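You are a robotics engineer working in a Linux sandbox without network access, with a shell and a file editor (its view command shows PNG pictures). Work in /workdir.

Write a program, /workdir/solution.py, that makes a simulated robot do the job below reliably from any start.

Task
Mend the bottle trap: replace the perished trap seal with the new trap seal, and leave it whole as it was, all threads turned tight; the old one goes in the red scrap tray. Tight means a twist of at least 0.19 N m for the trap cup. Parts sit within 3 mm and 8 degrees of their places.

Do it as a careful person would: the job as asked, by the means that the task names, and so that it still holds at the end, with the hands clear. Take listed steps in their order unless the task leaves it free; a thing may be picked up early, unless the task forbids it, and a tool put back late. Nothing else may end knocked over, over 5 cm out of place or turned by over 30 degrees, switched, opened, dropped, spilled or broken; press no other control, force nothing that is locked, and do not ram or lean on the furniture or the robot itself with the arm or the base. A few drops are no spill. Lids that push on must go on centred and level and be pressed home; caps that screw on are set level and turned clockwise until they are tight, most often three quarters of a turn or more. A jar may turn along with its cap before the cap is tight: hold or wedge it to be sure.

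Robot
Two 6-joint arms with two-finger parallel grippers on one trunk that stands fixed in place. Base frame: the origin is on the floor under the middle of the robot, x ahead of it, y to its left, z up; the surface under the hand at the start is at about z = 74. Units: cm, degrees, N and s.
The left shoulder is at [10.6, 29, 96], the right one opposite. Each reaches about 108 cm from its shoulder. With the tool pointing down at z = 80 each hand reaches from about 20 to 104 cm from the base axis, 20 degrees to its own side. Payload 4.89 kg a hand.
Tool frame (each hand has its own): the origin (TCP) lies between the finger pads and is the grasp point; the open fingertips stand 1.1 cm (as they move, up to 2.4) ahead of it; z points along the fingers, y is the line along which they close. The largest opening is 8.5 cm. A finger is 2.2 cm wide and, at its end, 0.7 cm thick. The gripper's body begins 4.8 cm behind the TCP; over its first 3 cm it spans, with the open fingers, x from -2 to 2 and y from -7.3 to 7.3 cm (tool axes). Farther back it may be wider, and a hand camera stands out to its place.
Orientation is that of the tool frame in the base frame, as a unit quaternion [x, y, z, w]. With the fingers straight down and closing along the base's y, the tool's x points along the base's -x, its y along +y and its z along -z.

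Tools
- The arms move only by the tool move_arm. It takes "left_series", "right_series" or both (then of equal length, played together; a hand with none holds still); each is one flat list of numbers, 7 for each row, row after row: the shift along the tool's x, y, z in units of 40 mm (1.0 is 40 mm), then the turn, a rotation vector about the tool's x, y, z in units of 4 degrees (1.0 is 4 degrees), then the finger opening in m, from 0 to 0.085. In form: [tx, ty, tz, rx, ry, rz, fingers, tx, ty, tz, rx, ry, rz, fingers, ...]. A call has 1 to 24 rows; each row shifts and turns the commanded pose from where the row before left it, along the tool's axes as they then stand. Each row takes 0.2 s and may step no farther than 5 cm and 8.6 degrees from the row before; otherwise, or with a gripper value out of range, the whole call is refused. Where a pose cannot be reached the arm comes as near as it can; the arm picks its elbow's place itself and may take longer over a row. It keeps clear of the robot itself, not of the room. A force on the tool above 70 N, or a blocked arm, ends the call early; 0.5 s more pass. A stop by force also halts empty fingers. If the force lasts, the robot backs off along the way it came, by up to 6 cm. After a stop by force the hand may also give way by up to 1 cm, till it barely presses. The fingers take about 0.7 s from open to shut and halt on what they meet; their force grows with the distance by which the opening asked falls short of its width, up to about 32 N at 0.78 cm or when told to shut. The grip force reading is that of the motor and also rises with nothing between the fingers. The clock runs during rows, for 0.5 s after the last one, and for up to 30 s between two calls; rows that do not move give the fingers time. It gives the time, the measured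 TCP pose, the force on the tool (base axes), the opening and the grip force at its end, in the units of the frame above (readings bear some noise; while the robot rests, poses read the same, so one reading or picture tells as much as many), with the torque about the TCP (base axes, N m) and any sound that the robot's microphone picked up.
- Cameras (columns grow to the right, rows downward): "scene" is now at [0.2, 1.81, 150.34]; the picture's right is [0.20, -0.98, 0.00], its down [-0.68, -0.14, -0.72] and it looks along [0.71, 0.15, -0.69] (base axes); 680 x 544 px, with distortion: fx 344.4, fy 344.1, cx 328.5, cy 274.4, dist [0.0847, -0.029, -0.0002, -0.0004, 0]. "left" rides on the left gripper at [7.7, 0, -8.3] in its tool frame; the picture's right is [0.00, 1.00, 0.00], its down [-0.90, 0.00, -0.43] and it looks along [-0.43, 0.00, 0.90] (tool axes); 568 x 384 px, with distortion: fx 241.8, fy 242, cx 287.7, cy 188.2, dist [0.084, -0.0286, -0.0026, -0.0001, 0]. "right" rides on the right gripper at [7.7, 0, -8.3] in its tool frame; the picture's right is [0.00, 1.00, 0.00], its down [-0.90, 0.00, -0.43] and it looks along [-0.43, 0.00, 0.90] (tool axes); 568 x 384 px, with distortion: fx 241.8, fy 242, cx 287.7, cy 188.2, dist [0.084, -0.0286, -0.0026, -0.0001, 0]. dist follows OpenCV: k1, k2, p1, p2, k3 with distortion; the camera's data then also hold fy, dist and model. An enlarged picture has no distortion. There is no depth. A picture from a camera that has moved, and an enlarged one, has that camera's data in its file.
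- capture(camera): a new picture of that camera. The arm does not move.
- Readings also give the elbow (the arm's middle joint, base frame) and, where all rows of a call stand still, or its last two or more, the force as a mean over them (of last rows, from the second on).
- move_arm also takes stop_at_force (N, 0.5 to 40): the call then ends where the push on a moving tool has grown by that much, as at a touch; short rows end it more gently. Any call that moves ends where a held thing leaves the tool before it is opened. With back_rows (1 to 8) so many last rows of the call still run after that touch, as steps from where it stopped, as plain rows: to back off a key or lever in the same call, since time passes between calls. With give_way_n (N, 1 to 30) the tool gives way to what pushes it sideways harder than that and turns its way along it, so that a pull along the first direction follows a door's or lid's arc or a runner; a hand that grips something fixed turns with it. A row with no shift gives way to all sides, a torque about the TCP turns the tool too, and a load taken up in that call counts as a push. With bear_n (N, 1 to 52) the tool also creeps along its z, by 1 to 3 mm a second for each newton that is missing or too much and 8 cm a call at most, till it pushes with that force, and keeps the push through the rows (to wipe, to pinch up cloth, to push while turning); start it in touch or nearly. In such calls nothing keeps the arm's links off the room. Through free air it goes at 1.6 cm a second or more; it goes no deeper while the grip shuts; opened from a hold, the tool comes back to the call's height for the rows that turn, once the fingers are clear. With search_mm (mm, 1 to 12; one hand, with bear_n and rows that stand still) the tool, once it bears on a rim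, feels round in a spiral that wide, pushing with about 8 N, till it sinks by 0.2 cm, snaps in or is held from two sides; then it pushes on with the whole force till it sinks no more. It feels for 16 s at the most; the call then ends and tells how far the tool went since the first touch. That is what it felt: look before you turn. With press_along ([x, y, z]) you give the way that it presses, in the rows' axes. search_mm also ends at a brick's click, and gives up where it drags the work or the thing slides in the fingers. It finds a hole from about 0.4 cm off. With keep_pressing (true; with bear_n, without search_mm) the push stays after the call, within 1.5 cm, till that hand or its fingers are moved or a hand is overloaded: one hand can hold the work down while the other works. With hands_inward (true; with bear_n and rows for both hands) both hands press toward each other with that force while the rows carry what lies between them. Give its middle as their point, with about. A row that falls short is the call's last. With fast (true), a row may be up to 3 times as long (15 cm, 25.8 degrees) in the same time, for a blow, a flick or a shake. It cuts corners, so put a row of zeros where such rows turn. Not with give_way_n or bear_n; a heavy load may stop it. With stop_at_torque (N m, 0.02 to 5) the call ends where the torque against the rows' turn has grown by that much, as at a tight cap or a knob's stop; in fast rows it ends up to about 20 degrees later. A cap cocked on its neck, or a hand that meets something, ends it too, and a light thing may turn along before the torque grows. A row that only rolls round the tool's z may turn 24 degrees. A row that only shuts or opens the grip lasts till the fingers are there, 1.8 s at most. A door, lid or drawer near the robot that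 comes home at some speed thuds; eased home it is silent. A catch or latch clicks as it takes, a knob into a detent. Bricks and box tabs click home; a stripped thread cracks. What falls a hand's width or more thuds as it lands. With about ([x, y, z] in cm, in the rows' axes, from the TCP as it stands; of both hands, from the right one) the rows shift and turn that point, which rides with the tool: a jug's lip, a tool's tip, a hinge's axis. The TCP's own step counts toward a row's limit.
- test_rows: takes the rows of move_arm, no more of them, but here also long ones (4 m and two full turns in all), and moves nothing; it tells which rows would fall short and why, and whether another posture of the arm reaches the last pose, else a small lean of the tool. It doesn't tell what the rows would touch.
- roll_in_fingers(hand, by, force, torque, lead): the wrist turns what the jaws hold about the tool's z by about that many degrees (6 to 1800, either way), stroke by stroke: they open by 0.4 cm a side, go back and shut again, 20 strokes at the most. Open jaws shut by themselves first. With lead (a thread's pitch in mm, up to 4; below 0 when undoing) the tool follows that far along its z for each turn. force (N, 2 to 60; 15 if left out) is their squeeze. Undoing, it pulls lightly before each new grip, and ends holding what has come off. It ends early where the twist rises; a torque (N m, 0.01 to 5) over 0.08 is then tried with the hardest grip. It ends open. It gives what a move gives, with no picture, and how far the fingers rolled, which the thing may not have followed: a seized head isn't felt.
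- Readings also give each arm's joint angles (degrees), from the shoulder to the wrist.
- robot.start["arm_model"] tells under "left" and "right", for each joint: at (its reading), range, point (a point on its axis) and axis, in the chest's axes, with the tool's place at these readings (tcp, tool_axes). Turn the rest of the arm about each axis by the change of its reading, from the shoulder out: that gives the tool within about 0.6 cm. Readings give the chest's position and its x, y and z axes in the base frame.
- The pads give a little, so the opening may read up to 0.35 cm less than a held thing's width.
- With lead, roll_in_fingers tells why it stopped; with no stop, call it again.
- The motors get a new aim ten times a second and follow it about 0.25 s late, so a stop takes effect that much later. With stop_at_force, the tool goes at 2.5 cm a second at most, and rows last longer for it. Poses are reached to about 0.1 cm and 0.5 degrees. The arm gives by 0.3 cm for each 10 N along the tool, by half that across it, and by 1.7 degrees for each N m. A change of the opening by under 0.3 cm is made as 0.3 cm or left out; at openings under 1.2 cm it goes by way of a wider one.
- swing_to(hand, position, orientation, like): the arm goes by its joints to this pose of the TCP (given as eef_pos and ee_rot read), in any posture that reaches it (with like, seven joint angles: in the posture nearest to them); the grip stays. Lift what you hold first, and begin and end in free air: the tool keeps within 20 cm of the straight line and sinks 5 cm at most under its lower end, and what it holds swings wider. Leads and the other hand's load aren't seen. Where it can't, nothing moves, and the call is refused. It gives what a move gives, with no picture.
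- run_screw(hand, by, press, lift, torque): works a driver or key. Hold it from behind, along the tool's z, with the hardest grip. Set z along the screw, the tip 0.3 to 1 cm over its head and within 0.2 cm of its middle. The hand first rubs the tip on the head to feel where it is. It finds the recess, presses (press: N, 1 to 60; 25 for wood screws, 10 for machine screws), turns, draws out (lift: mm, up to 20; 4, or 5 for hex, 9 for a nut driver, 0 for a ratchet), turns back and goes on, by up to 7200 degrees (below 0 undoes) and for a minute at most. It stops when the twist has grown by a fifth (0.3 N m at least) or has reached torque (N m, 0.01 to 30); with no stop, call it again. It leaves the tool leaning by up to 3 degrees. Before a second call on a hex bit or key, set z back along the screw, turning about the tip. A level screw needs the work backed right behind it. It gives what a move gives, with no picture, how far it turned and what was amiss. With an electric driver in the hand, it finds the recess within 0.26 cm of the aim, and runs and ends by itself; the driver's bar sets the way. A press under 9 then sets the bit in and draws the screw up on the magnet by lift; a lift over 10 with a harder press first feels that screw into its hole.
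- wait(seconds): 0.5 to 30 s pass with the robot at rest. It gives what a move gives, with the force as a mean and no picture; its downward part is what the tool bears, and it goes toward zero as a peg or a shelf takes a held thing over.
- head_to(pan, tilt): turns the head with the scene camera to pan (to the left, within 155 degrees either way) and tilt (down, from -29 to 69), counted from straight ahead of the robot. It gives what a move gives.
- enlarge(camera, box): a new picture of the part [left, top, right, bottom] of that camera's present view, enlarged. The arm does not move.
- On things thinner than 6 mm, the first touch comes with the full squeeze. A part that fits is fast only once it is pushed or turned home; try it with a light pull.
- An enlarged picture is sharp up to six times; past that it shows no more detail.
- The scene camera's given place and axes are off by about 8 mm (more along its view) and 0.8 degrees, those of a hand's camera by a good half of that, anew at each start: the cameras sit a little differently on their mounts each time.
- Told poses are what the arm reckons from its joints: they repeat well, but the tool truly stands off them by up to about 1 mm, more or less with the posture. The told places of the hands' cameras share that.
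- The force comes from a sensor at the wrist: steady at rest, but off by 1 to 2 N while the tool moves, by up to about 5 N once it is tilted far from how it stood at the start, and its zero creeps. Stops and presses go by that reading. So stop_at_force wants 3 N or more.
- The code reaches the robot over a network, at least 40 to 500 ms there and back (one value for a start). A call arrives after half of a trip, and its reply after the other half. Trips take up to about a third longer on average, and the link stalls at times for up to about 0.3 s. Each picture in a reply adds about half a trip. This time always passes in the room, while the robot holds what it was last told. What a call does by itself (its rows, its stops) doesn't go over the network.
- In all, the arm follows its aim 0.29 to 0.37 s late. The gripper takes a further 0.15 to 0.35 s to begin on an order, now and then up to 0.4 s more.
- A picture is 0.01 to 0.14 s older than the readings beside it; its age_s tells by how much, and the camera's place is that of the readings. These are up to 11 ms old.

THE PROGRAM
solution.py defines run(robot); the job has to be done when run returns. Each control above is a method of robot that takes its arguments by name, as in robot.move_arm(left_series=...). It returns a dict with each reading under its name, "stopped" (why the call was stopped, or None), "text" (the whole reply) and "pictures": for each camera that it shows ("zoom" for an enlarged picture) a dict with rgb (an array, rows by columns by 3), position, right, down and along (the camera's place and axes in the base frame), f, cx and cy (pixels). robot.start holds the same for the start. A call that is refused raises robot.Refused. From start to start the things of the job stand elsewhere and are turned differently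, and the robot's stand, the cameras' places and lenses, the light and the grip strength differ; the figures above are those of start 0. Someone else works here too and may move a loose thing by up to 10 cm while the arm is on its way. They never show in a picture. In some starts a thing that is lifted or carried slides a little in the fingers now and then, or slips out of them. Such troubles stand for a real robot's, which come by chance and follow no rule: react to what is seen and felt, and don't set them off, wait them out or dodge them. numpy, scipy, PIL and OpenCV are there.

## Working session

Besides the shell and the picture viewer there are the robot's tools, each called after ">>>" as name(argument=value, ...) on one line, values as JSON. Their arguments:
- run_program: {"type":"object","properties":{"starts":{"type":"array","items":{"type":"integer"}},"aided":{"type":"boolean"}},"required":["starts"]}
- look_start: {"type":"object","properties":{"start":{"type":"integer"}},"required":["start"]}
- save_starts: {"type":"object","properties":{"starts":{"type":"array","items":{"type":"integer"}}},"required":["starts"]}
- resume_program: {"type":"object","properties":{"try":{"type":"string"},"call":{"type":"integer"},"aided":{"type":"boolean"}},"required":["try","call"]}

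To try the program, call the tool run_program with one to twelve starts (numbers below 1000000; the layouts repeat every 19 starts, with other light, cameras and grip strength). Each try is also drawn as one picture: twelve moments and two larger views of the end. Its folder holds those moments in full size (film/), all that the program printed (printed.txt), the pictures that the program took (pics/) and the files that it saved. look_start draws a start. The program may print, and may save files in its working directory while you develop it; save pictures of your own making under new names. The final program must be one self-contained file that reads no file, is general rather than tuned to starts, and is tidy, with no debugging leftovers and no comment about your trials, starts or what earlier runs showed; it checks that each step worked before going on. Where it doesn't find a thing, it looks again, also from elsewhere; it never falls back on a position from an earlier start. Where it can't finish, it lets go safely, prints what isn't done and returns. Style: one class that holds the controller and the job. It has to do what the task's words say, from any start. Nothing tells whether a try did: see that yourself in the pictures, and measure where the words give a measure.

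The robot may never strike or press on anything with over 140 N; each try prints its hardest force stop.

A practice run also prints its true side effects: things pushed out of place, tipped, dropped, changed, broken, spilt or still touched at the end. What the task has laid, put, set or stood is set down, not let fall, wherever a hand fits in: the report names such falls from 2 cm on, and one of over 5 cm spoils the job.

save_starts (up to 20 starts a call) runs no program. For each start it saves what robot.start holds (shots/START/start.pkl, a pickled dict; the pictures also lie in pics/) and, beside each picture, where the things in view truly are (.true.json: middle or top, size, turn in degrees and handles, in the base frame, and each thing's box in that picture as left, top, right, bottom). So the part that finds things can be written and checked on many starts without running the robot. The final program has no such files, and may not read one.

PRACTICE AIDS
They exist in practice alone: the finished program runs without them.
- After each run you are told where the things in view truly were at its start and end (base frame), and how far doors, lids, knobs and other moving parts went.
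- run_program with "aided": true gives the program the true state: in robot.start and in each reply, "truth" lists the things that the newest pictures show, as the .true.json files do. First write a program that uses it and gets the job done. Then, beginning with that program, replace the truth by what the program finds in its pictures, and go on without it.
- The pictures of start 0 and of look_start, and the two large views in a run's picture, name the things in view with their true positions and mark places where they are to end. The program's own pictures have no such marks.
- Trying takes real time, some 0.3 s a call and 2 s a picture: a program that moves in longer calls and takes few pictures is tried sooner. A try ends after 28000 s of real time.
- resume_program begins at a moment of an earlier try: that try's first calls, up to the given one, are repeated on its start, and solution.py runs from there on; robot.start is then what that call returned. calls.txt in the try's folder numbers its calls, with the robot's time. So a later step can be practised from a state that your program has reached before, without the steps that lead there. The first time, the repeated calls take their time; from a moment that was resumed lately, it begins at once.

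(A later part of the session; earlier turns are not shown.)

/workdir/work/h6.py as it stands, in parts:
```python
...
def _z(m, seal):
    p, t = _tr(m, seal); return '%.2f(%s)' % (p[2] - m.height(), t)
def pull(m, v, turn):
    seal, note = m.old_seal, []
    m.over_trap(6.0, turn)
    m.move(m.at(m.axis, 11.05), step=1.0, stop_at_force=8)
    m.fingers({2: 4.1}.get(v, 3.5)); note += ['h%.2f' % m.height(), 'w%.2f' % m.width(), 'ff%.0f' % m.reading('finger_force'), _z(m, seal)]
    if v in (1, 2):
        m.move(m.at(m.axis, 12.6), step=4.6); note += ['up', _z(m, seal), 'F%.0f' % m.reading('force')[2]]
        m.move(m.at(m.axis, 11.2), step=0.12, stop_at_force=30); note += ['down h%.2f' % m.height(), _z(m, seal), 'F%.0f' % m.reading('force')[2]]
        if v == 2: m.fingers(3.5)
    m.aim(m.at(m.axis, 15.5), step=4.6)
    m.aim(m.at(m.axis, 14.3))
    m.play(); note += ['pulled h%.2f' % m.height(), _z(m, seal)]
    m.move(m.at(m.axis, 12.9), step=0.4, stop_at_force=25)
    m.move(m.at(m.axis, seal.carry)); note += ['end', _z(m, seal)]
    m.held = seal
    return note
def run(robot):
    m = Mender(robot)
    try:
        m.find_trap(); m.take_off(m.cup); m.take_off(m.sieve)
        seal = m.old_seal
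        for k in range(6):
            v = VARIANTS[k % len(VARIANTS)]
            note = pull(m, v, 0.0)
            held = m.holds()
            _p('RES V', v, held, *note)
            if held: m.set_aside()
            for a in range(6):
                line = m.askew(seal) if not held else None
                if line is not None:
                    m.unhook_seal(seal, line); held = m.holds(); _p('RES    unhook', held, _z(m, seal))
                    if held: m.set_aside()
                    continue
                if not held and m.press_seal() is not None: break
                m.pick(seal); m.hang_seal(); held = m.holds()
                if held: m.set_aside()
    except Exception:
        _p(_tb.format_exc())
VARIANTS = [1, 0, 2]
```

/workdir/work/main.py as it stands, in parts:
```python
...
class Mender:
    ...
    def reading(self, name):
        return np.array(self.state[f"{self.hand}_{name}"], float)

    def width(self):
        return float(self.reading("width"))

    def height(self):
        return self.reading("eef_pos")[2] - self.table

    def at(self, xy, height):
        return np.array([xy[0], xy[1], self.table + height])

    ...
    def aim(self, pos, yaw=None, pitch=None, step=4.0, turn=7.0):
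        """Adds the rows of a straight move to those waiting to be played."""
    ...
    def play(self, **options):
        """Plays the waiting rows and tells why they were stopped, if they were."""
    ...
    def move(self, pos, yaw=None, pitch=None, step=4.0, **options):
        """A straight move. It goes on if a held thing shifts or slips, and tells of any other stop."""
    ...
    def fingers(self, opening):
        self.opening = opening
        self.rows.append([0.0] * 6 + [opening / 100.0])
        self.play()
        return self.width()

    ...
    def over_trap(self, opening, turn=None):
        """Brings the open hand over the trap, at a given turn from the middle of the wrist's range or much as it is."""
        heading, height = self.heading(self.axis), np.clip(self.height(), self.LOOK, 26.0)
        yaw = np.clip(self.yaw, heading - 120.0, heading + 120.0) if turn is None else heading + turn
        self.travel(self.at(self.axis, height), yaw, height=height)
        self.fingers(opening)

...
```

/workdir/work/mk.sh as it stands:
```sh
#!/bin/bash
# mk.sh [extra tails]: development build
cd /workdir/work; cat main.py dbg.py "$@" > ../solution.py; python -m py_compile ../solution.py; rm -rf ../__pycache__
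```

View /workdir/runs/071_start1009/film.png

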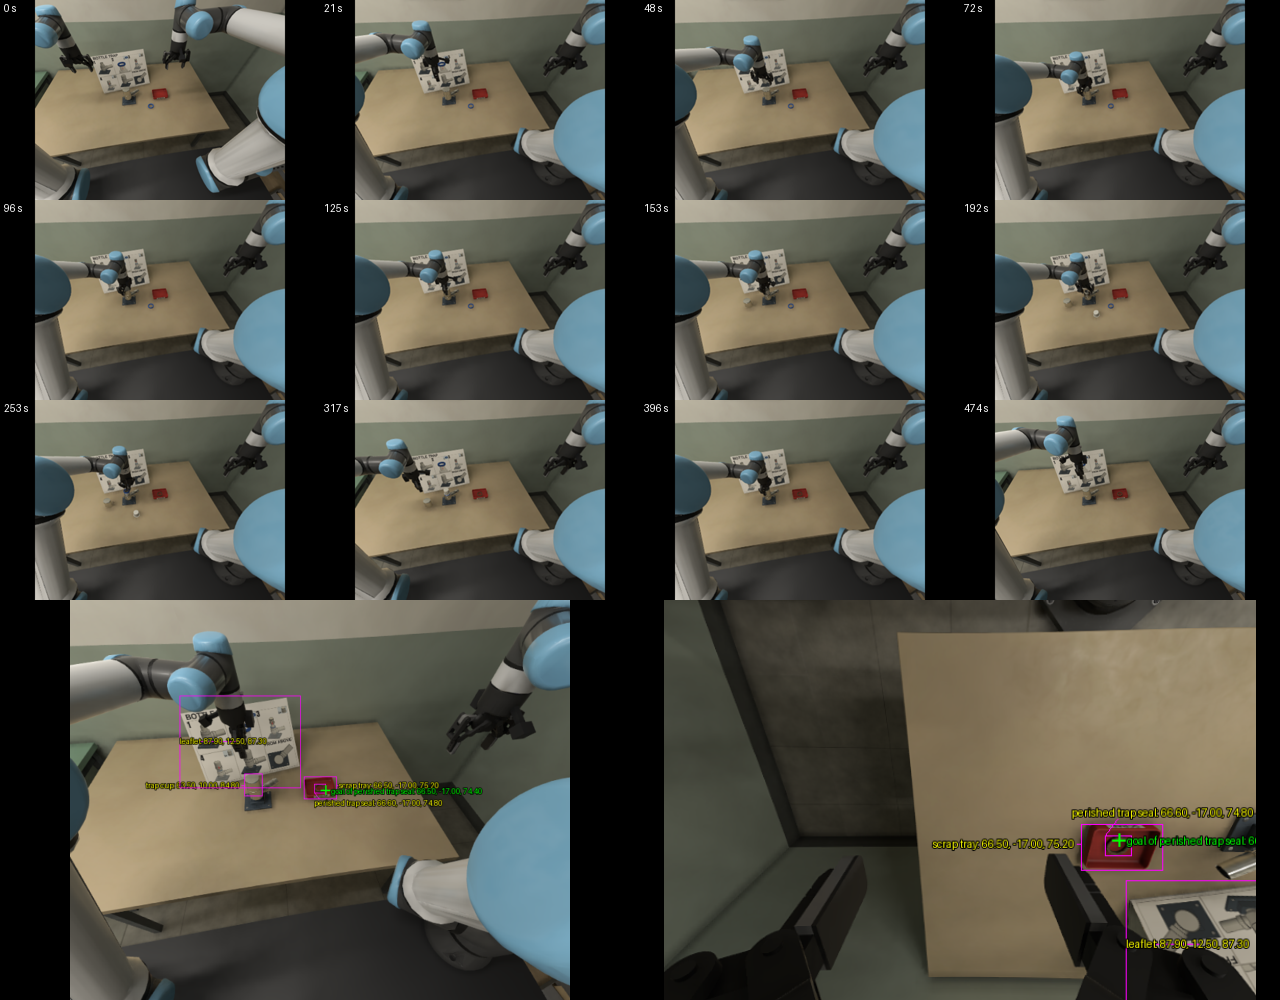

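```bash
cd /workdir/work; python - <<'EOF'
s=open('h6.py').read()
a=s.index('def pull('); b=s.index('def run(')
s=s[:a]+'''def pull(m, v, turn):
    seal, note = m.old_seal, []
    m.over_trap(6.0, turn)
    m.move(m.at(m.axis, 11.05), step=1.0, stop_at_force=8)
    m.fingers({3: 4.1, 4: 4.35, 5: 3.8}.get(v, 3.5)); note += ['h%.2f' % m.height(), 'w%.2f' % m.width(), 'ff%.0f' % m.reading('finger_force'), _z(m, seal)]
    if v in (3, 5):
        for top in (14.0, 13.8, 13.6):
            m.move(m.at(m.axis, top), step=0.3); note += ['up', _z(m, seal), 'w%.2f' % m.width()]
            m.move(m.at(m.axis, 12.4), step=0.3, stop_at_force=20); note += ['dn%.1f' % m.height(), _z(m, seal)]
        m.fingers(3.5)
    if v == 4:
        m.move(m.at(m.axis, 14.6), step=0.3); note += ['up', _z(m, seal), 'w%.2f' % m.width(), 'ff%.1f' % m.reading('finger_force')]
        m.fingers(3.5)
    else:
        m.aim(m.at(m.axis, 15.5), step=4.6)
        m.aim(m.at(m.axis, 14.3))
        m.play()
    note += ['pulled h%.2f' % m.height(), _z(m, seal)]
    m.move(m.at(m.axis, 12.9), step=0.4, stop_at_force=25)
    m.move(m.at(m.axis, seal.carry)); note += ['end', _z(m, seal)]
    m.held = seal
    return note
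'''+s[b:]
s=s.replace('VARIANTS = [1, 0, 2]','VARIANTS = [3, 4, 5]')
open('h7.py','w').write(s)
EOF
./mk.sh h7.py
```

```text
(no output)
```

>>> run_program(starts=[207,208,209,210,211,212], aided=true)

```text
start 207: the program ran to its end; ended at 586 s after 341 calls; force stops 0; side effects: none; picture: runs/072_start207/film.png
truly, at the start (base frame, cm): new trap seal middle [63.7, 28.0, 74.4], turned 17.0 degrees; trap cup middle [68.5, 20.0, 84.7], turned -90.0 degrees; red scrap tray top [71.4, 3.1, 74.4], turned 124.0 degrees; scrap tray middle [71.4, 3.1, 75.2], turned 124.0 degrees
truly, at the end (base frame, cm): new trap seal middle [63.7, 28.0, 74.4], turned 17.0 degrees; hair sieve middle [65.0, 39.6, 75.9], turned -84.0 degrees; trap cup middle [76.5, 33.8, 77.3], turned -78.0 degrees; perished trap seal middle [68.6, 20.1, 83.2], turned -91.0 degrees; red scrap tray top [71.4, 3.1, 74.4], turned 124.0 degrees; scrap tray middle [71.4, 3.1, 75.2], turned 124.0 degrees; leaflet middle [96.8, 22.8, 87.3], turned -84.0 degrees
The old seal slipped from the fingers.
The old seal slipped from the fingers.
The old seal slipped from the fingers.

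start 208: the program ran to its end; ended at 802 s after 412 calls; force stops 0; side effects: none; picture: runs/072_start208/film.png
truly, at the start (base frame, cm): new trap seal middle [69.3, 2.2, 74.4], turned -106.0 degrees; trap cup middle [73.5, 15.0, 84.7], turned -90.0 degrees; red scrap tray top [76.5, -12.0, 74.4], turned -90.0 degrees
truly, at the end (base frame, cm): new trap seal middle [69.3, 2.2, 74.4], turned -106.0 degrees; hair sieve middle [63.5, 32.3, 75.9], turned -75.0 degrees; trap cup middle [76.3, 30.9, 77.3], turned -47.0 degrees; perished trap seal middle [73.5, 14.9, 83.2], turned -90.0 degrees; red scrap tray top [76.5, -12.0, 74.4], turned -90.0 degrees; leaflet middle [103.8, 6.6, 87.3], turned -107.0 degrees; scrap tray middle [76.5, -12.0, 75.2], turned -90.0 degrees
The old seal slipped from the fingers.
The old seal slipped from the fingers.
The old seal slipped from the fingers.
The old seal was not where it had been seen.
The old seal slipped from the fingers.

start 209: the program ran to its end; ended at 752 s after 419 calls; force stops 0; side effects: none; picture: runs/072_start209/film.png
truly, at the start (base frame, cm): new trap seal middle [79.0, 31.2, 74.4], turned 6.0 degrees; trap cup middle [78.5, 20.0, 84.7], turned -90.0 degrees; red scrap tray top [81.5, -7.0, 74.4], turned -90.0 degrees
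truly, at the end (base frame, cm): new trap seal middle [79.0, 31.2, 74.4], turned 6.0 degrees; hair sieve middle [68.4, 37.4, 75.9], turned -93.0 degrees; trap cup middle [70.5, 6.4, 77.3], turned -68.0 degrees; perished trap seal middle [78.6, 20.0, 83.2], turned -85.0 degrees; red scrap tray top [81.5, -7.0, 74.4], turned -90.0 degrees; leaflet middle [105.2, 11.5, 87.3], turned -76.0 degrees; scrap tray middle [81.5, -7.0, 75.2], turned -90.0 degrees
The old seal slipped from the fingers.
The old seal slipped from the fingers.
The old seal was not where it had been seen.
The old seal slipped from the fingers.
The old seal slipped from the fingers.

start 210: the program ran to its end; ended at 593 s after 327 calls; force stops 1, the hardest at 70 N; side effects: hk seal old is still touched; picture: runs/072_start210/film.png
truly, at the start (base frame, cm): new trap seal middle [54.4, -6.5, 74.4], turned 73.0 degrees; trap cup middle [58.5, 5.0, 84.7], turned -90.0 degrees; red scrap tray top [61.5, -22.0, 74.4], turned -90.0 degrees; scrap tray middle [61.5, -22.0, 75.2], turned -90.0 degrees; leaflet middle [80.7, -2.7, 87.3], turned -92.0 degrees
truly, at the end (base frame, cm): new trap seal middle [54.4, -6.5, 74.4], turned 73.0 degrees; hair sieve middle [55.7, 20.7, 75.9], turned -93.0 degrees; trap cup middle [43.4, 10.5, 77.3], turned -77.0 degrees; perished trap seal middle [58.5, 5.0, 85.9], turned -60.0 degrees; red scrap tray top [61.5, -22.0, 74.4], turned -90.0 degrees; leaflet middle [80.7, -2.7, 87.3], turned -92.0 degrees; scrap tray middle [61.5, -22.0, 75.2], turned -90.0 degrees
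The old seal slipped from the fingers.
The old seal slipped from the fingers.
The old seal slipped from the fingers.
The old seal slipped from the fingers.

start 211: the program ran to its end; ended at 878 s after 500 calls; force stops 0; side effects: none; picture: runs/072_start211/film.png
truly, at the start (base frame, cm): new trap seal middle [55.0, -7.4, 74.4], turned -87.0 degrees; trap cup middle [63.5, 10.0, 84.7], turned -90.0 degrees; red scrap tray top [66.5, -17.0, 74.4], turned -90.0 degrees; scrap tray middle [66.5, -17.0, 75.2], turned -90.0 degrees; leaflet middle [87.9, 12.5, 87.3], turned -79.0 degrees
truly, at the end (base frame, cm): new trap seal middle [55.0, -7.4, 74.4], turned -87.0 degrees; hair sieve middle [48.5, 4.5, 75.9], turned -85.0 degrees; trap cup middle [59.1, 28.1, 77.3], turned -114.0 degrees; perished trap seal middle [63.6, 9.9, 83.2], turned -90.0 degrees; red scrap tray top [66.5, -17.0, 74.4], turned -90.0 degrees; leaflet middle [87.9, 12.5, 87.3], turned -79.0 degrees; scrap tray middle [66.5, -17.0, 75.2], turned -90.0 degrees
The old seal slipped from the fingers.
The old seal slipped from the fingers.
The old seal slipped from the fingers.
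The old seal slipped from the fingers.
The old seal slipped from the fingers.
The old seal slipped from the fingers.
The old seal stands on its edge.
The old seal stands on its edge.
The old seal stands on its edge.
The old seal stands on its edge.

start 212: the program ran to its end; ended at 784 s after 379 calls; force stops 0; side effects: none; picture: runs/072_start212/film.png
truly, at the start (base frame, cm): new trap seal middle [78.6, -13.8, 74.4], turned 85.0 degrees; trap cup middle [78.5, 0.0, 84.7], turned -90.0 degrees; red scrap tray top [81.5, -27.0, 74.4], turned -90.0 degrees
truly, at the end (base frame, cm): new trap seal middle [78.6, -13.8, 74.4], turned 85.0 degrees; hair sieve middle [66.0, -21.7, 75.9], turned -104.0 degrees; trap cup middle [63.5, -5.5, 77.3], turned -71.0 degrees; perished trap seal middle [78.5, 0.0, 83.2], turned 72.0 degrees; red scrap tray top [81.5, -27.0, 74.4], turned -90.0 degrees; scrap tray middle [81.5, -27.0, 75.2], turned -90.0 degrees; leaflet middle [113.6, 1.1, 87.3], turned -79.0 degrees
The old seal was not where it had been seen.
The old seal slipped from the fingers.
The old seal slipped from the fingers.
```

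```bash
cd /workdir; for v in 3 5 4; do grep -h "RES V $v" runs/072_*/log.txt | cut -c1-250; echo; done; grep -B12 -A3 "limit" runs/072_start210/log.txt | cut -c1-200 | tail -40
```

```text
RES V 3 True h11.02 w4.63 ff18 -1.72(0) up -1.87(1) w4.33 dn12.4 -1.66(1) up -1.69(1) w4.28 dn12.4 -1.64(1) up -1.74(1) w4.33 dn12.4 -1.64(1) pulled h14.34 -2.14(1) end -0.89(1)
RES V 3 False h10.98 w4.63 ff18 -1.78(1) up -1.85(1) w4.28 dn12.4 -3.21(0) up -4.57(0) w4.07 dn12.4 -3.17(0) up -4.41(0) w4.07 dn12.3 -3.13(0) pulled h14.30 -5.10(0) end -7.27(0)
RES V 3 True h11.00 w4.59 ff11 -1.82(0) up -1.87(2) w4.24 dn12.3 -1.57(5) up -1.84(4) w4.21 dn12.4 -1.69(4) up -1.75(4) w4.56 dn12.4 -1.72(4) pulled h14.39 -2.21(1) end -1.22(1)
RES V 3 False h11.12 w4.64 ff14 -1.94(1) up -2.00(1) w4.29 dn12.4 -1.90(0) up -1.93(0) w4.48 dn12.4 -1.93(0) up -1.90(0) w4.59 dn12.4 -1.90(0) pulled h14.36 -2.78(25) end -5.18(38)
RES V 3 False h11.07 w4.64 ff18 -1.83(1) up -1.89(1) w4.28 dn12.3 -1.76(0) up -1.81(0) w4.48 dn12.3 -1.76(0) up -1.80(0) w4.64 dn12.4 -1.83(0) pulled h14.72 -2.78(6) end -5.11(27)
RES V 3 True h11.09 w4.68 ff18 -1.85(1) up -1.89(0) w4.32 dn12.3 -1.80(8) up -1.77(8) w4.56 dn12.4 -1.82(8) up -1.84(8) w4.56 dn12.4 -1.81(8) pulled h14.40 -2.16(2) end -0.65(0)
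RES V 3 False h11.13 w4.67 ff32 -1.97(0) up -2.10(0) w4.33 dn12.4 -2.02(0) up -2.04(1) w4.28 dn12.3 -1.99(0) up -1.95(0) w4.67 dn12.4 -1.96(0) pulled h14.68 -5.52(0) end -7.32(0)
RES V 3 False h11.08 w4.65 ff24 -1.92(0) up -1.95(0) w4.40 dn12.3 -1.88(0) up -1.91(0) w4.35 dn12.4 -1.80(1) up -1.77(1) w4.65 dn12.4 -1.87(1) pulled h14.74 -5.48(2) end -7.36(0)
RES V 3 False h11.12 w4.55 ff14 -1.95(0) up -2.04(0) w4.25 dn12.4 -1.92(0) up -2.06(0) w4.25 dn12.4 -1.94(0) up -1.96(0) w4.55 dn12.4 -1.97(0) pulled h14.64 -5.47(0) end -7.35(0)
RES V 3 True h11.03 w4.67 ff22 -1.86(0) up -1.88(3) w4.45 dn12.8 -1.76(11) up -1.78(9) w4.05 dn12.7 -1.30(26) up -1.33(25) w4.53 dn12.7 -1.31(26) pulled h14.41 -1.94(22) end -2.21(14)
RES V 3 True h10.99 w4.62 ff13 -1.88(0) up -2.04(0) w4.28 dn12.4 -0.53(0) up -0.61(0) w4.11 dn12.5 -0.55(0) up -0.66(0) w4.11 dn12.5 -0.59(1) pulled h14.29 -0.38(1) end -0.32(1)
RES V 3 True h11.09 w4.69 ff14 -1.98(1) up -2.05(1) w4.45 dn12.4 -1.96(1) up -2.03(1) w4.45 dn12.3 -1.94(1) up -1.97(1) w4.69 dn12.3 -1.94(1) pulled h14.36 -2.25(0) end -0.89(0)

RES V 5 True h11.06 w4.63 ff30 -1.86(0) up -1.91(0) w4.24 dn12.4 -1.57(1) up -1.60(1) w4.20 dn12.3 -1.45(3) up -1.53(2) w4.28 dn12.3 -1.41(4) pulled h14.31 -2.01(3) end -0.78(0)
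RES V 5 True h11.01 w4.63 ff30 -1.71(0) up -1.83(0) w4.24 dn12.5 -1.65(1) up -1.66(1) w4.24 dn12.5 -1.46(2) up -1.48(2) w4.24 dn12.4 -1.43(3) pulled h14.35 -1.95(3) end -1.00(0)
RES V 5 False h11.09 w4.59 ff23 -1.81(0) up -1.88(0) w4.24 dn12.4 -1.81(0) up -1.86(0) w4.21 dn12.4 -1.79(1) up -1.79(1) w4.48 dn12.4 -1.80(1) pulled h14.43 -2.35(1) end -5.06(45)
RES V 5 True h11.03 w4.56 ff19 -1.75(2) up -1.81(1) w4.24 dn12.4 -1.71(1) up -1.81(1) w4.29 dn12.4 -1.73(1) up -1.82(1) w4.48 dn12.3 -1.77(1) pulled h14.45 -2.27(0) end -1.10(1)
RES V 5 True h11.03 w4.64 ff31 -1.69(1) up -1.72(1) w4.24 dn12.4 -1.66(1) up -1.76(1) w4.28 dn12.4 -1.58(0) up -1.67(0) w4.28 dn12.4 -1.53(1) pulled h14.40 -2.06(0) end -0.73(1)
RES V 5 True h11.08 w4.68 ff30 -1.84(0) up -1.91(1) w4.28 dn12.3 -1.71(1) up -1.83(1) w4.28 dn12.3 -1.67(1) up -1.68(1) w4.68 dn12.3 -1.71(1) pulled h14.41 -2.17(0) end -1.03(0)
RES V 5 True h11.08 w4.67 ff40 -1.92(1) up -1.96(0) w4.25 dn13.7 -1.81(1) up -1.81(1) w4.33 dn13.6 -1.81(1) up -1.81(1) w4.33 dn12.4 -1.66(1) pulled h14.34 -2.18(1) end -0.81(0)
RES V 5 False h11.09 w4.55 ff22 -1.92(0) up -1.98(1) w4.15 dn12.3 -1.88(1) up -1.94(1) w4.20 dn12.4 -1.89(1) up -1.82(1) w4.55 dn12.4 -1.84(1) pulled h14.43 -2.76(17) end -5.09(45)
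RES V 5 False h11.08 w4.55 ff22 -1.91(0) up -1.99(0) w4.15 dn12.4 -1.89(0) up -1.99(0) w4.25 dn12.4 -1.91(0) up -1.96(0) w4.55 dn12.4 -1.96(0) pulled h14.39 -2.62(13) end -5.16(37)
RES V 5 True h11.07 w4.62 ff21 -1.96(0) up -2.01(0) w4.25 dn12.3 -1.84(2) up -1.92(3) w4.28 dn12.4 -1.90(2) up -1.88(2) w4.56 dn12.4 -1.89(3) pulled h14.41 -2.30(0) end -0.85(0)
RES V 5 True h11.05 w4.62 ff21 -1.94(0) up -2.01(0) w4.25 dn12.3 -1.93(1) up -2.02(1) w4.28 dn12.4 -1.92(1) up -1.97(1) w4.59 dn12.4 -1.90(1) pulled h14.30 -2.19(0) end -0.96(0)

RES V 4 False h11.06 w4.63 ff12 -1.86(0) up -5.18(6) w4.35 ff0.1 pulled h14.68 -5.48(0) end -7.32(0)
RES V 4 False h11.09 w4.63 ff9 -1.89(0) up -5.35(0) w4.33 ff0.0 pulled h14.55 -5.35(0) end -7.33(0)
RES V 4 False h11.04 w4.59 ff5 -1.86(0) up -5.47(0) w4.35 ff0.1 pulled h14.65 -5.47(0) end -7.30(0)
RES V 4 False h11.03 w4.59 ff6 -1.85(1) up -5.42(0) w4.35 ff0.2 pulled h14.61 -5.43(0) end -7.30(0)
RES V 4 False h11.03 w4.64 ff8 -1.69(1) up -5.40(0) w4.32 ff0.1 pulled h14.64 -5.40(0) end -7.22(0)
RES V 4 False h11.07 w4.68 ff8 -1.83(0) up -5.37(0) w4.32 ff0.0 pulled h14.62 -5.38(0) end -7.26(0)
RES V 4 False h11.04 w4.67 ff15 -1.88(1) up -3.42(18) w4.25 ff0.1 pulled h14.58 -3.42(18) end -7.35(0)
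RES V 4 False h11.08 w4.67 ff16 -1.92(1) up -3.20(46) w4.25 ff0.0 pulled h14.56 -3.20(46) end -5.56(65)
RES V 4 False h11.05 w4.55 ff6 -1.88(0) up -5.43(0) w4.25 ff0.0 pulled h14.60 -5.43(0) end -7.30(0)
RES V 4 False h11.11 w4.60 ff6 -1.94(0) up -5.44(0) w4.25 ff0.2 pulled h14.61 -5.44(0) end -7.40(0)
RES V 4 False h11.03 w4.59 ff6 -1.92(0) up -5.50(0) w4.32 ff0.2 pulled h14.62 -5.51(0) end -7.41(0)
RES V 4 False h11.10 w4.69 ff8 -1.99(0) up -5.49(0) w4.35 ff0.1 pulled h14.65 -5.54(0) end -7.34(0)

         spot old seal [ 0.8  43.65 -0.74] None first 0.80 rest 0.00
         spot old seal [ 0.77 42.95 -0.34] None first 0.77 rest 0.00
 518.3 sight old seal [43.45 -0.44] -> True [43.39 -0.33] None bias [ 0.05 -0.43]
   ERR old seal [-0.01 -0.13] z 74.4 tilt 0
 518.3 plan [43.39 -0.33] 2.88 3.00 1.83 None -> ([45.12  0.28 76.92] -70.64 0.00) 
 529.2 grip old seal [45.12  0.28 76.92] -70.64 0.00 -> True h 2.93 w 1.05 ff 40.0 yaw -71
   STOP 539.4 stopped in row 1 (right hand): it sank and bears again, or is held from two sides; the commanded pos 1.05 at [ 1.8   0.69 14.22]
 539.4 search -> None h 14.22 w 1.05 ff 40.8 yaw -71
 543.9 hang_seal -> None h 14.25 w 2.20 ff 0.0 yaw -71
 552.5 askew old seal -> None 
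   empty 3.73 0.1
 562.6 press_seal -> -0.05 
   STOP 593.2 stopped in row 1 (right hand): the force on the tool passed its limit at 70 N (the readings are from 4.25 at [-0.05 -0.03 13.48]
Traceback (most recent call last):
  File "solution.py", line 1052, in run
    note = pull(m, v, 0.0)
  File "solution.py", line 1042, in pull
    m.move(m.at(m.axis, seal.carry)); note += ['end', _z(m, seal)]
    ~~~~~~^^^^^^^^^^^^^^^^^^^^^^^^^^
  File "solution.py", line 155, in move
    stop = self.play(**options)
  File "solution.py", line 970, in _play2
    return _play(self, **o)
  File "solution.py", line 148, in play
    raise RuntimeError(f"the arm did not get where it was sent ({stop or 'out of reach'})")
RuntimeError: the arm did not get where it was sent (stopped in row 1 (right hand): the force on the tool passed its limit at 70 N (the readings are from after the stop); the commanded pose is now the
```

```bash
cd /workdir/work; python - <<'EOF'
s=open('h6.py').read()
a=s.index('def pull('); b=s.index('def run(')
s=s[:a]+'''def pull(m, v, turn):
    seal, note = m.old_seal, []
    m.over_trap(6.0, turn)
    m.move(m.at(m.axis, {6: 10.92, 7: 10.8}.get(v, 11.05)), step=1.0, stop_at_force=8)
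    m.fingers(3.5); note += ['h%.2f' % m.height(), 'w%.2f' % m.width(), 'ff%.0f' % m.reading('finger_force'), 'F%.0f' % m.reading('force')[2], _z(m, seal)]
    if v == 8:
        m.move(m.at(m.axis, 9.8), step=0.2, stop_at_force=38); note += ['dn%.2f' % m.height(), 'w%.2f' % m.width(), 'F%.0f' % m.reading('force')[2], _z(m, seal)]
    if v in (6, 7):
        if m.move(m.at(m.axis, 11.8), step=0.2, stop_at_force=20): note += ['STUCK']
        note += ['up%.2f' % m.height(), 'w%.2f' % m.width(), _z(m, seal)]
    m.aim(m.at(m.axis, 15.5), step=4.6)
    m.aim(m.at(m.axis, 14.3))
    m.play()
    note += ['pulled h%.2f' % m.height(), _z(m, seal)]
    m.move(m.at(m.axis, 12.9), step=0.4, stop_at_force=25); note += ['set h%.2f' % m.height(), 'F%.0f' % m.reading('force')[2]]
    m.move(m.at(m.axis, seal.carry), step=0.5, stop_at_force=15); note += ['end h%.1f' % m.height(), _z(m, seal)]
    m.held = seal
    return note
'''+s[b:]
s=s.replace('VARIANTS = [1, 0, 2]','VARIANTS = [6, 8, 7]')
open('h7.py','w').write(s)
EOF
./mk.sh h7.py
```

```text
(no output)
```

>>> run_program(starts=[207,208,209,210,211,212], aided=true)

```text
start 207: the program ran to its end; ended at 569 s after 320 calls; force stops 0; side effects: none; picture: runs/073_start207/film.png
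truly, at the start (base frame, cm): new trap seal middle [63.7, 28.0, 74.4], turned 17.0 degrees; trap cup middle [68.5, 20.0, 84.7], turned -90.0 degrees; red scrap tray top [71.4, 3.1, 74.4], turned 124.0 degrees; scrap tray middle [71.4, 3.1, 75.2], turned 124.0 degrees
truly, at the end (base frame, cm): new trap seal middle [63.7, 28.0, 74.4], turned 17.0 degrees; hair sieve middle [65.0, 39.7, 75.9], turned -84.0 degrees; trap cup middle [76.6, 33.8, 77.3], turned 147.0 degrees; perished trap seal middle [68.5, 19.9, 85.3], turned -86.0 degrees; red scrap tray top [71.4, 3.1, 74.4], turned 124.0 degrees
The cup slipped from the fingers.
The old seal slipped from the fingers.

start 208: the program ran to its end; ended at 753 s after 347 calls; force stops 0; side effects: none; picture: runs/073_start208/film.png
truly, at the start (base frame, cm): new trap seal middle [69.3, 2.2, 74.4], turned -106.0 degrees; trap cup middle [73.5, 15.0, 84.7], turned -90.0 degrees; red scrap tray top [76.5, -12.0, 74.4], turned -90.0 degrees
truly, at the end (base frame, cm): new trap seal middle [69.3, 2.2, 74.4], turned -106.0 degrees; hair sieve middle [63.5, 32.3, 75.9], turned -75.0 degrees; trap cup middle [76.3, 30.8, 77.3], turned -47.0 degrees; perished trap seal middle [73.5, 15.0, 83.2], turned -92.0 degrees; red scrap tray top [76.5, -12.0, 74.4], turned -90.0 degrees; leaflet middle [103.8, 6.6, 87.3], turned -107.0 degrees; scrap tray middle [76.5, -12.0, 75.2], turned -90.0 degrees

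start 209: the program ran to its end; ended at 768 s after 380 calls; force stops 0; side effects: none; picture: runs/073_start209/film.png
truly, at the start (base frame, cm): new trap seal middle [79.0, 31.2, 74.4], turned 6.0 degrees; trap cup middle [78.5, 20.0, 84.7], turned -90.0 degrees; red scrap tray top [81.5, -7.0, 74.4], turned -90.0 degrees
truly, at the end (base frame, cm): new trap seal middle [79.0, 31.2, 74.4], turned 6.0 degrees; hair sieve middle [68.5, 37.4, 75.9], turned -94.0 degrees; trap cup middle [70.6, 6.2, 77.3], turned -71.0 degrees; perished trap seal middle [78.5, 20.1, 83.2], turned 29.0 degrees; red scrap tray top [81.5, -7.0, 74.4], turned -90.0 degrees; leaflet middle [105.2, 11.5, 87.3], turned -76.0 degrees; scrap tray middle [81.5, -7.0, 75.2], turned -90.0 degrees
The old seal slipped from the fingers.
The old seal slipped from the fingers.

start 210: the program ran to its end; ended at 705 s after 391 calls; force stops 0; side effects: none; picture: runs/073_start210/film.png
truly, at the start (base frame, cm): new trap seal middle [54.4, -6.5, 74.4], turned 73.0 degrees; trap cup middle [58.5, 5.0, 84.7], turned -90.0 degrees; red scrap tray top [61.5, -22.0, 74.4], turned -90.0 degrees; scrap tray middle [61.5, -22.0, 75.2], turned -90.0 degrees; leaflet middle [80.7, -2.7, 87.3], turned -92.0 degrees
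truly, at the end (base frame, cm): new trap seal middle [54.4, -6.5, 74.4], turned 73.0 degrees; hair sieve middle [55.8, 20.8, 75.9], turned -91.0 degrees; trap cup middle [43.5, 10.5, 77.3], turned -79.0 degrees; perished trap seal middle [60.5, -14.7, 75.8], turned 12.0 degrees; red scrap tray top [61.5, -22.6, 74.4], turned -89.0 degrees; scrap tray middle [61.5, -22.6, 75.2], turned -89.0 degrees; leaflet middle [80.7, -2.7, 87.3], turned -92.0 degrees
The old seal was not where it had been seen.
The old seal slipped from the fingers.
The old seal slipped from the fingers.
The old seal was not where it had been seen.
The old seal stands on its edge.
The old seal was not where it had been seen.
The old seal was not where it had been seen.
The old seal was not where it had been seen.
The old seal was not where it had been seen.
The old seal was not where it had been seen.
The old seal was not where it had been seen.
The old seal was not where it had been seen.
The old seal was not where it had been seen.
The old seal was not where it had been seen.
The old seal was not where it had been seen.

start 211: the program ran to its end; ended at 705 s after 347 calls; force stops 0; side effects: none; picture: runs/073_start211/film.png
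truly, at the start (base frame, cm): new trap seal middle [55.0, -7.4, 74.4], turned -87.0 degrees; trap cup middle [63.5, 10.0, 84.7], turned -90.0 degrees; red scrap tray top [66.5, -17.0, 74.4], turned -90.0 degrees; scrap tray middle [66.5, -17.0, 75.2], turned -90.0 degrees; leaflet middle [87.9, 12.5, 87.3], turned -79.0 degrees
truly, at the end (base frame, cm): new trap seal middle [55.0, -7.4, 74.4], turned -87.0 degrees; hair sieve middle [48.5, 4.5, 75.9], turned -85.0 degrees; trap cup middle [60.8, 25.8, 77.3], turned -109.0 degrees; perished trap seal middle [63.5, 10.0, 83.2], turned -86.0 degrees; red scrap tray top [66.5, -17.0, 74.4], turned -90.0 degrees; leaflet middle [87.9, 12.5, 87.3], turned -79.0 degrees; scrap tray middle [66.5, -17.0, 75.2], turned -90.0 degrees

start 212: the program ran to its end; ended at 906 s after 404 calls; force stops 0; side effects: none; picture: runs/073_start212/film.png
truly, at the start (base frame, cm): new trap seal middle [78.6, -13.8, 74.4], turned 85.0 degrees; trap cup middle [78.5, 0.0, 84.7], turned -90.0 degrees; red scrap tray top [81.5, -27.0, 74.4], turned -90.0 degrees
truly, at the end (base frame, cm): new trap seal middle [78.6, -13.8, 74.4], turned 85.0 degrees; hair sieve middle [68.5, -17.3, 75.9], turned -96.0 degrees; trap cup middle [63.5, -5.5, 77.3], turned -72.0 degrees; perished trap seal middle [78.5, -0.1, 83.2], turned 96.0 degrees; red scrap tray top [81.5, -27.0, 74.4], turned -90.0 degrees; scrap tray middle [81.5, -27.0, 75.2], turned -90.0 degrees; leaflet middle [113.6, 1.1, 87.3], turned -79.0 degrees
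The old seal slipped from the fingers.
```

```bash
cd /workdir; for v in 6 7 8; do grep -h "RES V $v" runs/073_*/log.txt | cut -c1-200; echo; done; tail -12 runs/073_start207/log.txt | cut -c1-200; grep -E "sight old|ERR old|grip old|on_edge" runs/073_start210/log.txt | tail -22 | cut -c1-150
```

```text
RES V 6 True h10.89 w4.63 ff31 F0 -1.67(0) up11.81 w4.63 -1.69(0) pulled h14.36 -2.14(0) set h13.04 F4 end h16.5 -0.94(0)
RES V 6 True h10.89 w4.59 ff23 F1 -1.71(0) up11.78 w4.59 -1.70(0) pulled h14.28 -2.10(1) set h13.12 F5 end h16.4 -1.07(1)
RES V 6 True h10.88 w4.56 ff24 F1 -1.60(1) up11.81 w4.56 -1.63(1) pulled h14.37 -2.19(1) set h13.03 F5 end h16.4 -0.92(0)
RES V 6 True h10.90 w4.68 ff31 F0 -1.55(0) up11.80 w4.60 -1.55(0) pulled h14.34 -2.09(0) set h13.11 F3 end h16.5 -0.93(0)
RES V 6 True h10.85 w4.68 ff31 F1 -1.50(3) up11.75 w4.68 -1.50(3) pulled h14.34 -2.09(1) set h12.99 F3 end h16.5 -0.78(0)
RES V 6 True h10.88 w4.67 ff41 F-0 -1.73(0) up11.84 w4.67 -1.69(0) pulled h14.36 -2.21(0) set h13.16 F5 end h16.5 -1.05(0)
RES V 6 True h10.90 w4.55 ff23 F1 -1.72(0) up11.76 w4.55 -1.68(0) pulled h14.48 -2.30(1) set h13.06 F2 end h16.5 -0.94(0)
RES V 6 True h10.92 w4.55 ff23 F1 -1.64(0) up11.74 w4.55 -1.66(0) pulled h14.33 -2.15(1) set h12.99 F0 end h16.5 -0.75(1)
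RES V 6 True h10.91 w4.62 ff27 F0 -1.80(0) up11.81 w4.62 -1.70(1) pulled h14.33 -2.22(0) set h12.96 F3 end h16.5 -0.87(1)
RES V 6 True h10.90 w4.69 ff27 F0 -1.79(0) up11.77 w4.69 -1.76(0) pulled h14.34 -2.23(0) set h13.02 F4 end h16.5 -0.89(0)

RES V 7 True h10.85 w4.63 ff30 F3 -1.43(3) up11.74 w4.63 -1.42(3) pulled h14.36 -2.94(21) set h13.39 F12 end h13.6 -2.38(18)
RES V 7 True h10.86 w4.59 ff24 F2 -1.58(1) up11.76 w4.59 -1.58(1) pulled h14.28 -2.10(0) set h13.09 F4 end h16.5 -0.91(1)
RES V 7 True h10.83 w4.59 ff24 F2 -1.45(3) up11.78 w4.59 -1.50(3) pulled h14.32 -2.04(3) set h13.04 F4 end h16.5 -0.94(1)
RES V 7 True h10.78 w4.64 ff31 F0 -1.43(1) up11.76 w4.64 -1.41(1) pulled h14.36 -2.01(1) set h13.14 F5 end h16.5 -0.97(2)
RES V 7 True h10.79 w4.60 ff31 F1 -1.54(0) STUCK up10.82 w4.56 -1.57(1) pulled h14.37 -1.92(1) set h13.23 F7 end h16.5 -1.11(1)
RES V 7 True h10.85 w4.60 ff22 F2 -1.57(1) up11.78 w4.60 -1.60(1) pulled h14.36 -2.08(1) set h13.01 F6 end h16.5 -0.94(0)
RES V 7 True h10.88 w4.55 ff23 F2 -1.60(0) up11.83 w4.55 -1.65(0) pulled h14.44 -2.16(1) set h12.92 F2 end h16.5 -0.78(1)
RES V 7 True h10.88 w4.59 ff27 F2 -1.67(2) up11.80 w4.59 -1.69(2) pulled h14.35 -2.24(1) set h12.97 F2 end h16.5 -0.94(0)
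RES V 7 True h10.86 w4.62 ff26 F3 -1.65(1) up11.81 w4.62 -1.60(1) pulled h14.32 -2.21(2) set h13.21 F6 end h16.5 -1.53(1)

RES V 8 True h10.95 w4.68 ff30 F1 -1.73(0) dn10.89 w4.68 F24 -1.67(0) pulled h14.32 -2.10(0) set h13.02 F3 end h16.5 -0.83(0)
RES V 8 True h11.07 w4.56 ff24 F1 -1.89(0) dn10.90 w4.56 F22 -1.72(0) pulled h14.35 -2.17(1) set h13.14 F5 end h16.5 -1.15(1)
RES V 8 True h11.08 w4.59 ff24 F2 -1.90(1) dn10.87 w4.59 F22 -1.69(0) pulled h14.63 -2.35(5) set h13.34 F9 end h16.5 -1.27(3)
RES V 8 False h11.07 w4.68 ff31 F0 -1.82(0) dn11.03 w4.68 F24 -1.78(0) pulled h14.35 -2.60(19) set h13.08 F5 end h16.5 -5.08(38)
RES V 8 False h11.10 w3.52 ff0 F2 -10.65(0) dn11.07 w3.64 F26 -10.62(0) pulled h14.57 -14.12(0) set h12.91 F0 end h16.5 -16.06(0)
RES V 8 True h11.03 w4.65 ff22 F1 -1.85(0) dn10.78 w4.65 F23 -1.60(0) pulled h14.45 -2.17(5) set h12.99 F4 end h16.4 -0.87(0)
RES V 8 True h11.08 w4.55 ff23 F1 -1.90(1) dn10.83 w4.55 F23 -1.65(0) pulled h14.45 -2.27(0) set h13.15 F7 end h16.5 -1.14(0)
RES V 8 True h11.06 w4.69 ff26 F1 -1.95(0) dn10.90 w4.69 F20 -1.79(0) pulled h14.34 -2.23(1) set h13.06 F3 end h16.5 -0.95(0)
RES V 8 True h11.04 w4.69 ff27 F1 -1.93(1) dn10.88 w4.69 F20 -1.77(0) pulled h14.33 -2.22(0) set h13.08 F4 end h16.5 -1.00(0)

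 568.8 sight old seal [31.26 -6.33] -> False [55.56 19.95] None bias [-0.21 -0.23]
Traceback (most recent call last):
  File "solution.py", line 1059, in run
    m.pick(seal); m.hang_seal(); held = m.holds()
    ~~~~~~^^^^^^
  File "solution.py", line 681, in pick
    self.locate(part)
    ~~~~~~~~~~~^^^^^^
  File "solution.py", line 402, in locate
    raise RuntimeError(f"the {part.name} is not to be seen")
RuntimeError: the old seal is not to be seen

 493.1 grip old seal [ 60.61 -13.16  76.93] -1.28 0.00 -> False h 13.94 w 3.00 ff 0.1 yaw -1
 504.0 sight old seal [ 60.57 -14.98] -> True [ 60.57 -14.98] None bias [-0.24 -0.39]
   ERR old seal [ 0.07 -0.58] z 75.8 tilt 43
 518.8 grip old seal [ 60.61 -13.15  76.93] -1.28 0.00 -> False h 13.91 w 3.00 ff 0.1 yaw -1
 546.6 sight old seal [ 61.25 -14.61] -> True [ 60.58 -14.98] None bias [-0.22 -0.39]
   ERR old seal [ 0.08 -0.48] z 75.8 tilt 43
 561.4 grip old seal [ 60.62 -13.15  76.93] -1.27 0.00 -> False h 13.92 w 3.00 ff 0.1 yaw -1
 572.3 sight old seal [ 60.58 -14.98] -> True [ 60.55 -15.04] None bias [-0.25 -0.4 ]
   ERR old seal [ 0.05 -0.54] z 75.8 tilt 43
 587.0 grip old seal [ 60.59 -13.21  76.93] -1.32 0.00 -> False h 13.88 w 3.00 ff 0.1 yaw -1
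 598.1 sight old seal [ 60.55 -15.04] -> True [ 60.58 -15.11] None bias [-0.22 -0.39]
   ERR old seal [ 0.08 -0.51] z 75.8 tilt 43
 613.0 grip old seal [ 60.63 -13.28  76.93] -1.39 0.00 -> False h 13.94 w 3.00 ff 0.0 yaw -1
 641.6 sight old seal [ 61.13 -14.66] -> True [ 60.6  -15.13] None bias [-0.21 -0.36]
   ERR old seal [ 0.1  -0.53] z 75.8 tilt 43
 654.9 grip old seal [ 59.34 -13.8   76.93] 43.58 0.00 -> False h 13.84 w 3.00 ff 0.0 yaw 44
 665.5 sight old seal [ 60.6  -15.13] -> True [ 60.53 -15.16] None bias [-0.25 -0.41]
   ERR old seal [ 0.03 -0.56] z 75.8 tilt 42
 679.7 grip old seal [ 60.58 -13.33  76.93] -1.43 0.00 -> False h 13.94 w 3.00 ff 0.1 yaw -1
 690.5 sight old seal [ 60.53 -15.16] -> True [ 60.56 -15.16] None bias [-0.22 -0.42]
   ERR old seal [ 0.06 -0.56] z 75.8 tilt 42
 705.3 grip old seal [ 60.61 -13.33  76.93] -1.44 0.00 -> False h 13.89 w 3.00 ff 0.1 yaw -1
```

```bash
cd /workdir; grep -n -A14 "RES V 7" runs/073_start207/log.txt | cut -c1-190 | head -40; grep -n "" runs/073_start207/calls.txt | awk '$2>370 && $2<420' | cut -d: -f2 | tr '\n' ';'; echo; grep -E "on_edge|spot old|sight old|grip old|PRINT" runs/073_start210/log.txt | sed -n '/stands on its edge/,$p' | head -14 | cut -c1-150
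```

```text
56:RES V 7 True h10.85 w4.63 ff30 F3 -1.43(3) up11.74 w4.63 -1.42(3) pulled h14.36 -2.94(21) set h13.39 F12 end h13.6 -2.38(18)
57- 433.0 free_place old seal (0.00) -> ([55.5  20.01] -9.74) 
58-PRINT The old seal slipped from the fingers.
59- 440.9 lower [55.5  20.01 76.86] -9.74 0.00 -> False h 25.94 w 3.56 ff 0.1 yaw -10
60-         spot old seal [ 0.19 63.86 27.45] None first 0.19 rest 0.00
61-         spot old seal [ 0.13 63.56 26.95] None first 0.13 rest 0.00
62-         spot old seal [ 0.11 63.46 27.05] None first 0.11 rest 0.00
63- 451.0 on_edge views old seal [55.56 19.95] -> None 
64- 451.0 sight old seal [55.56 19.95] -> False [55.56 19.95] None bias [-0.21 -0.23]
65- 467.7 guesses old seal views -> ([75.77 23.69] [74.08 14.73] [67.02  4.13] [72.33  8.16]) 
66-         spot old seal [ 0.22 77.17 32.79] None first 0.22 rest 0.00
67-         spot old seal [ 0.29 69.17 18.29] None first 0.29 rest 0.00
68-         spot old seal [ 0.24 64.77 27.69] None first 0.24 rest 0.00
69- 476.4 on_edge views old seal [75.77 23.69] -> None 
70- 476.4 sight old seal [75.77 23.69] -> False [55.56 19.95] None bias [-0.21 -0.23]
188 370.9 s move_arm;189 372.2 s move_arm;190 376.3 s move_arm;191 394.1 s move_arm;192 395.0 s move_arm;193 396.1 s move_arm;194 397.2 s move_arm;195 399.6 s move_arm;196 400.7 s move_arm;197 400.7 s capture;198 402.8 s move_arm;199 402.9 s capture;200 405.0 s move_arm;201 405.0 s capture;202 406.5 s move_arm;203 407.8 s move_arm;204 413.1 s move_arm;205 414.3 s move_arm;206 419.0 s move_arm;
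PRINT The old seal stands on its edge.
         spot old seal [  0.66  60.18 -14.98] None first 0.66 rest 0.00
         spot old seal [  0.59  60.98 -15.18] None first 0.59 rest 0.00
         spot old seal [  0.44  60.78 -14.48] None first 0.44 rest 0.00
 408.6 sight old seal [ 60.58 -13.98] -> True [ 60.61 -14.84] None bias [-0.21 -0.39]
PRINT The old seal was not where it had been seen.
 424.1 grip old seal [ 60.65 -13.01  76.93] -1.15 0.00 -> False h 13.94 w 3.00 ff 0.1 yaw -1
         spot old seal [  0.61  60.21 -15.05] None first 0.61 rest 0.00
         spot old seal [  0.58  61.01 -15.25] None first 0.58 rest 0.00
         spot old seal [  0.44  60.71 -14.55] None first 0.44 rest 0.00
 452.4 sight old seal [ 61.21 -14.45] -> True [ 60.61 -14.92] None bias [-0.24 -0.36]
PRINT The old seal was not where it had been seen.
 467.2 grip old seal [ 60.65 -13.09  76.93] -1.22 0.00 -> False h 13.89 w 3.00 ff 0.0 yaw -1
         spot old seal [  0.61  60.11 -15.12] None first 0.61 rest 0.00
```

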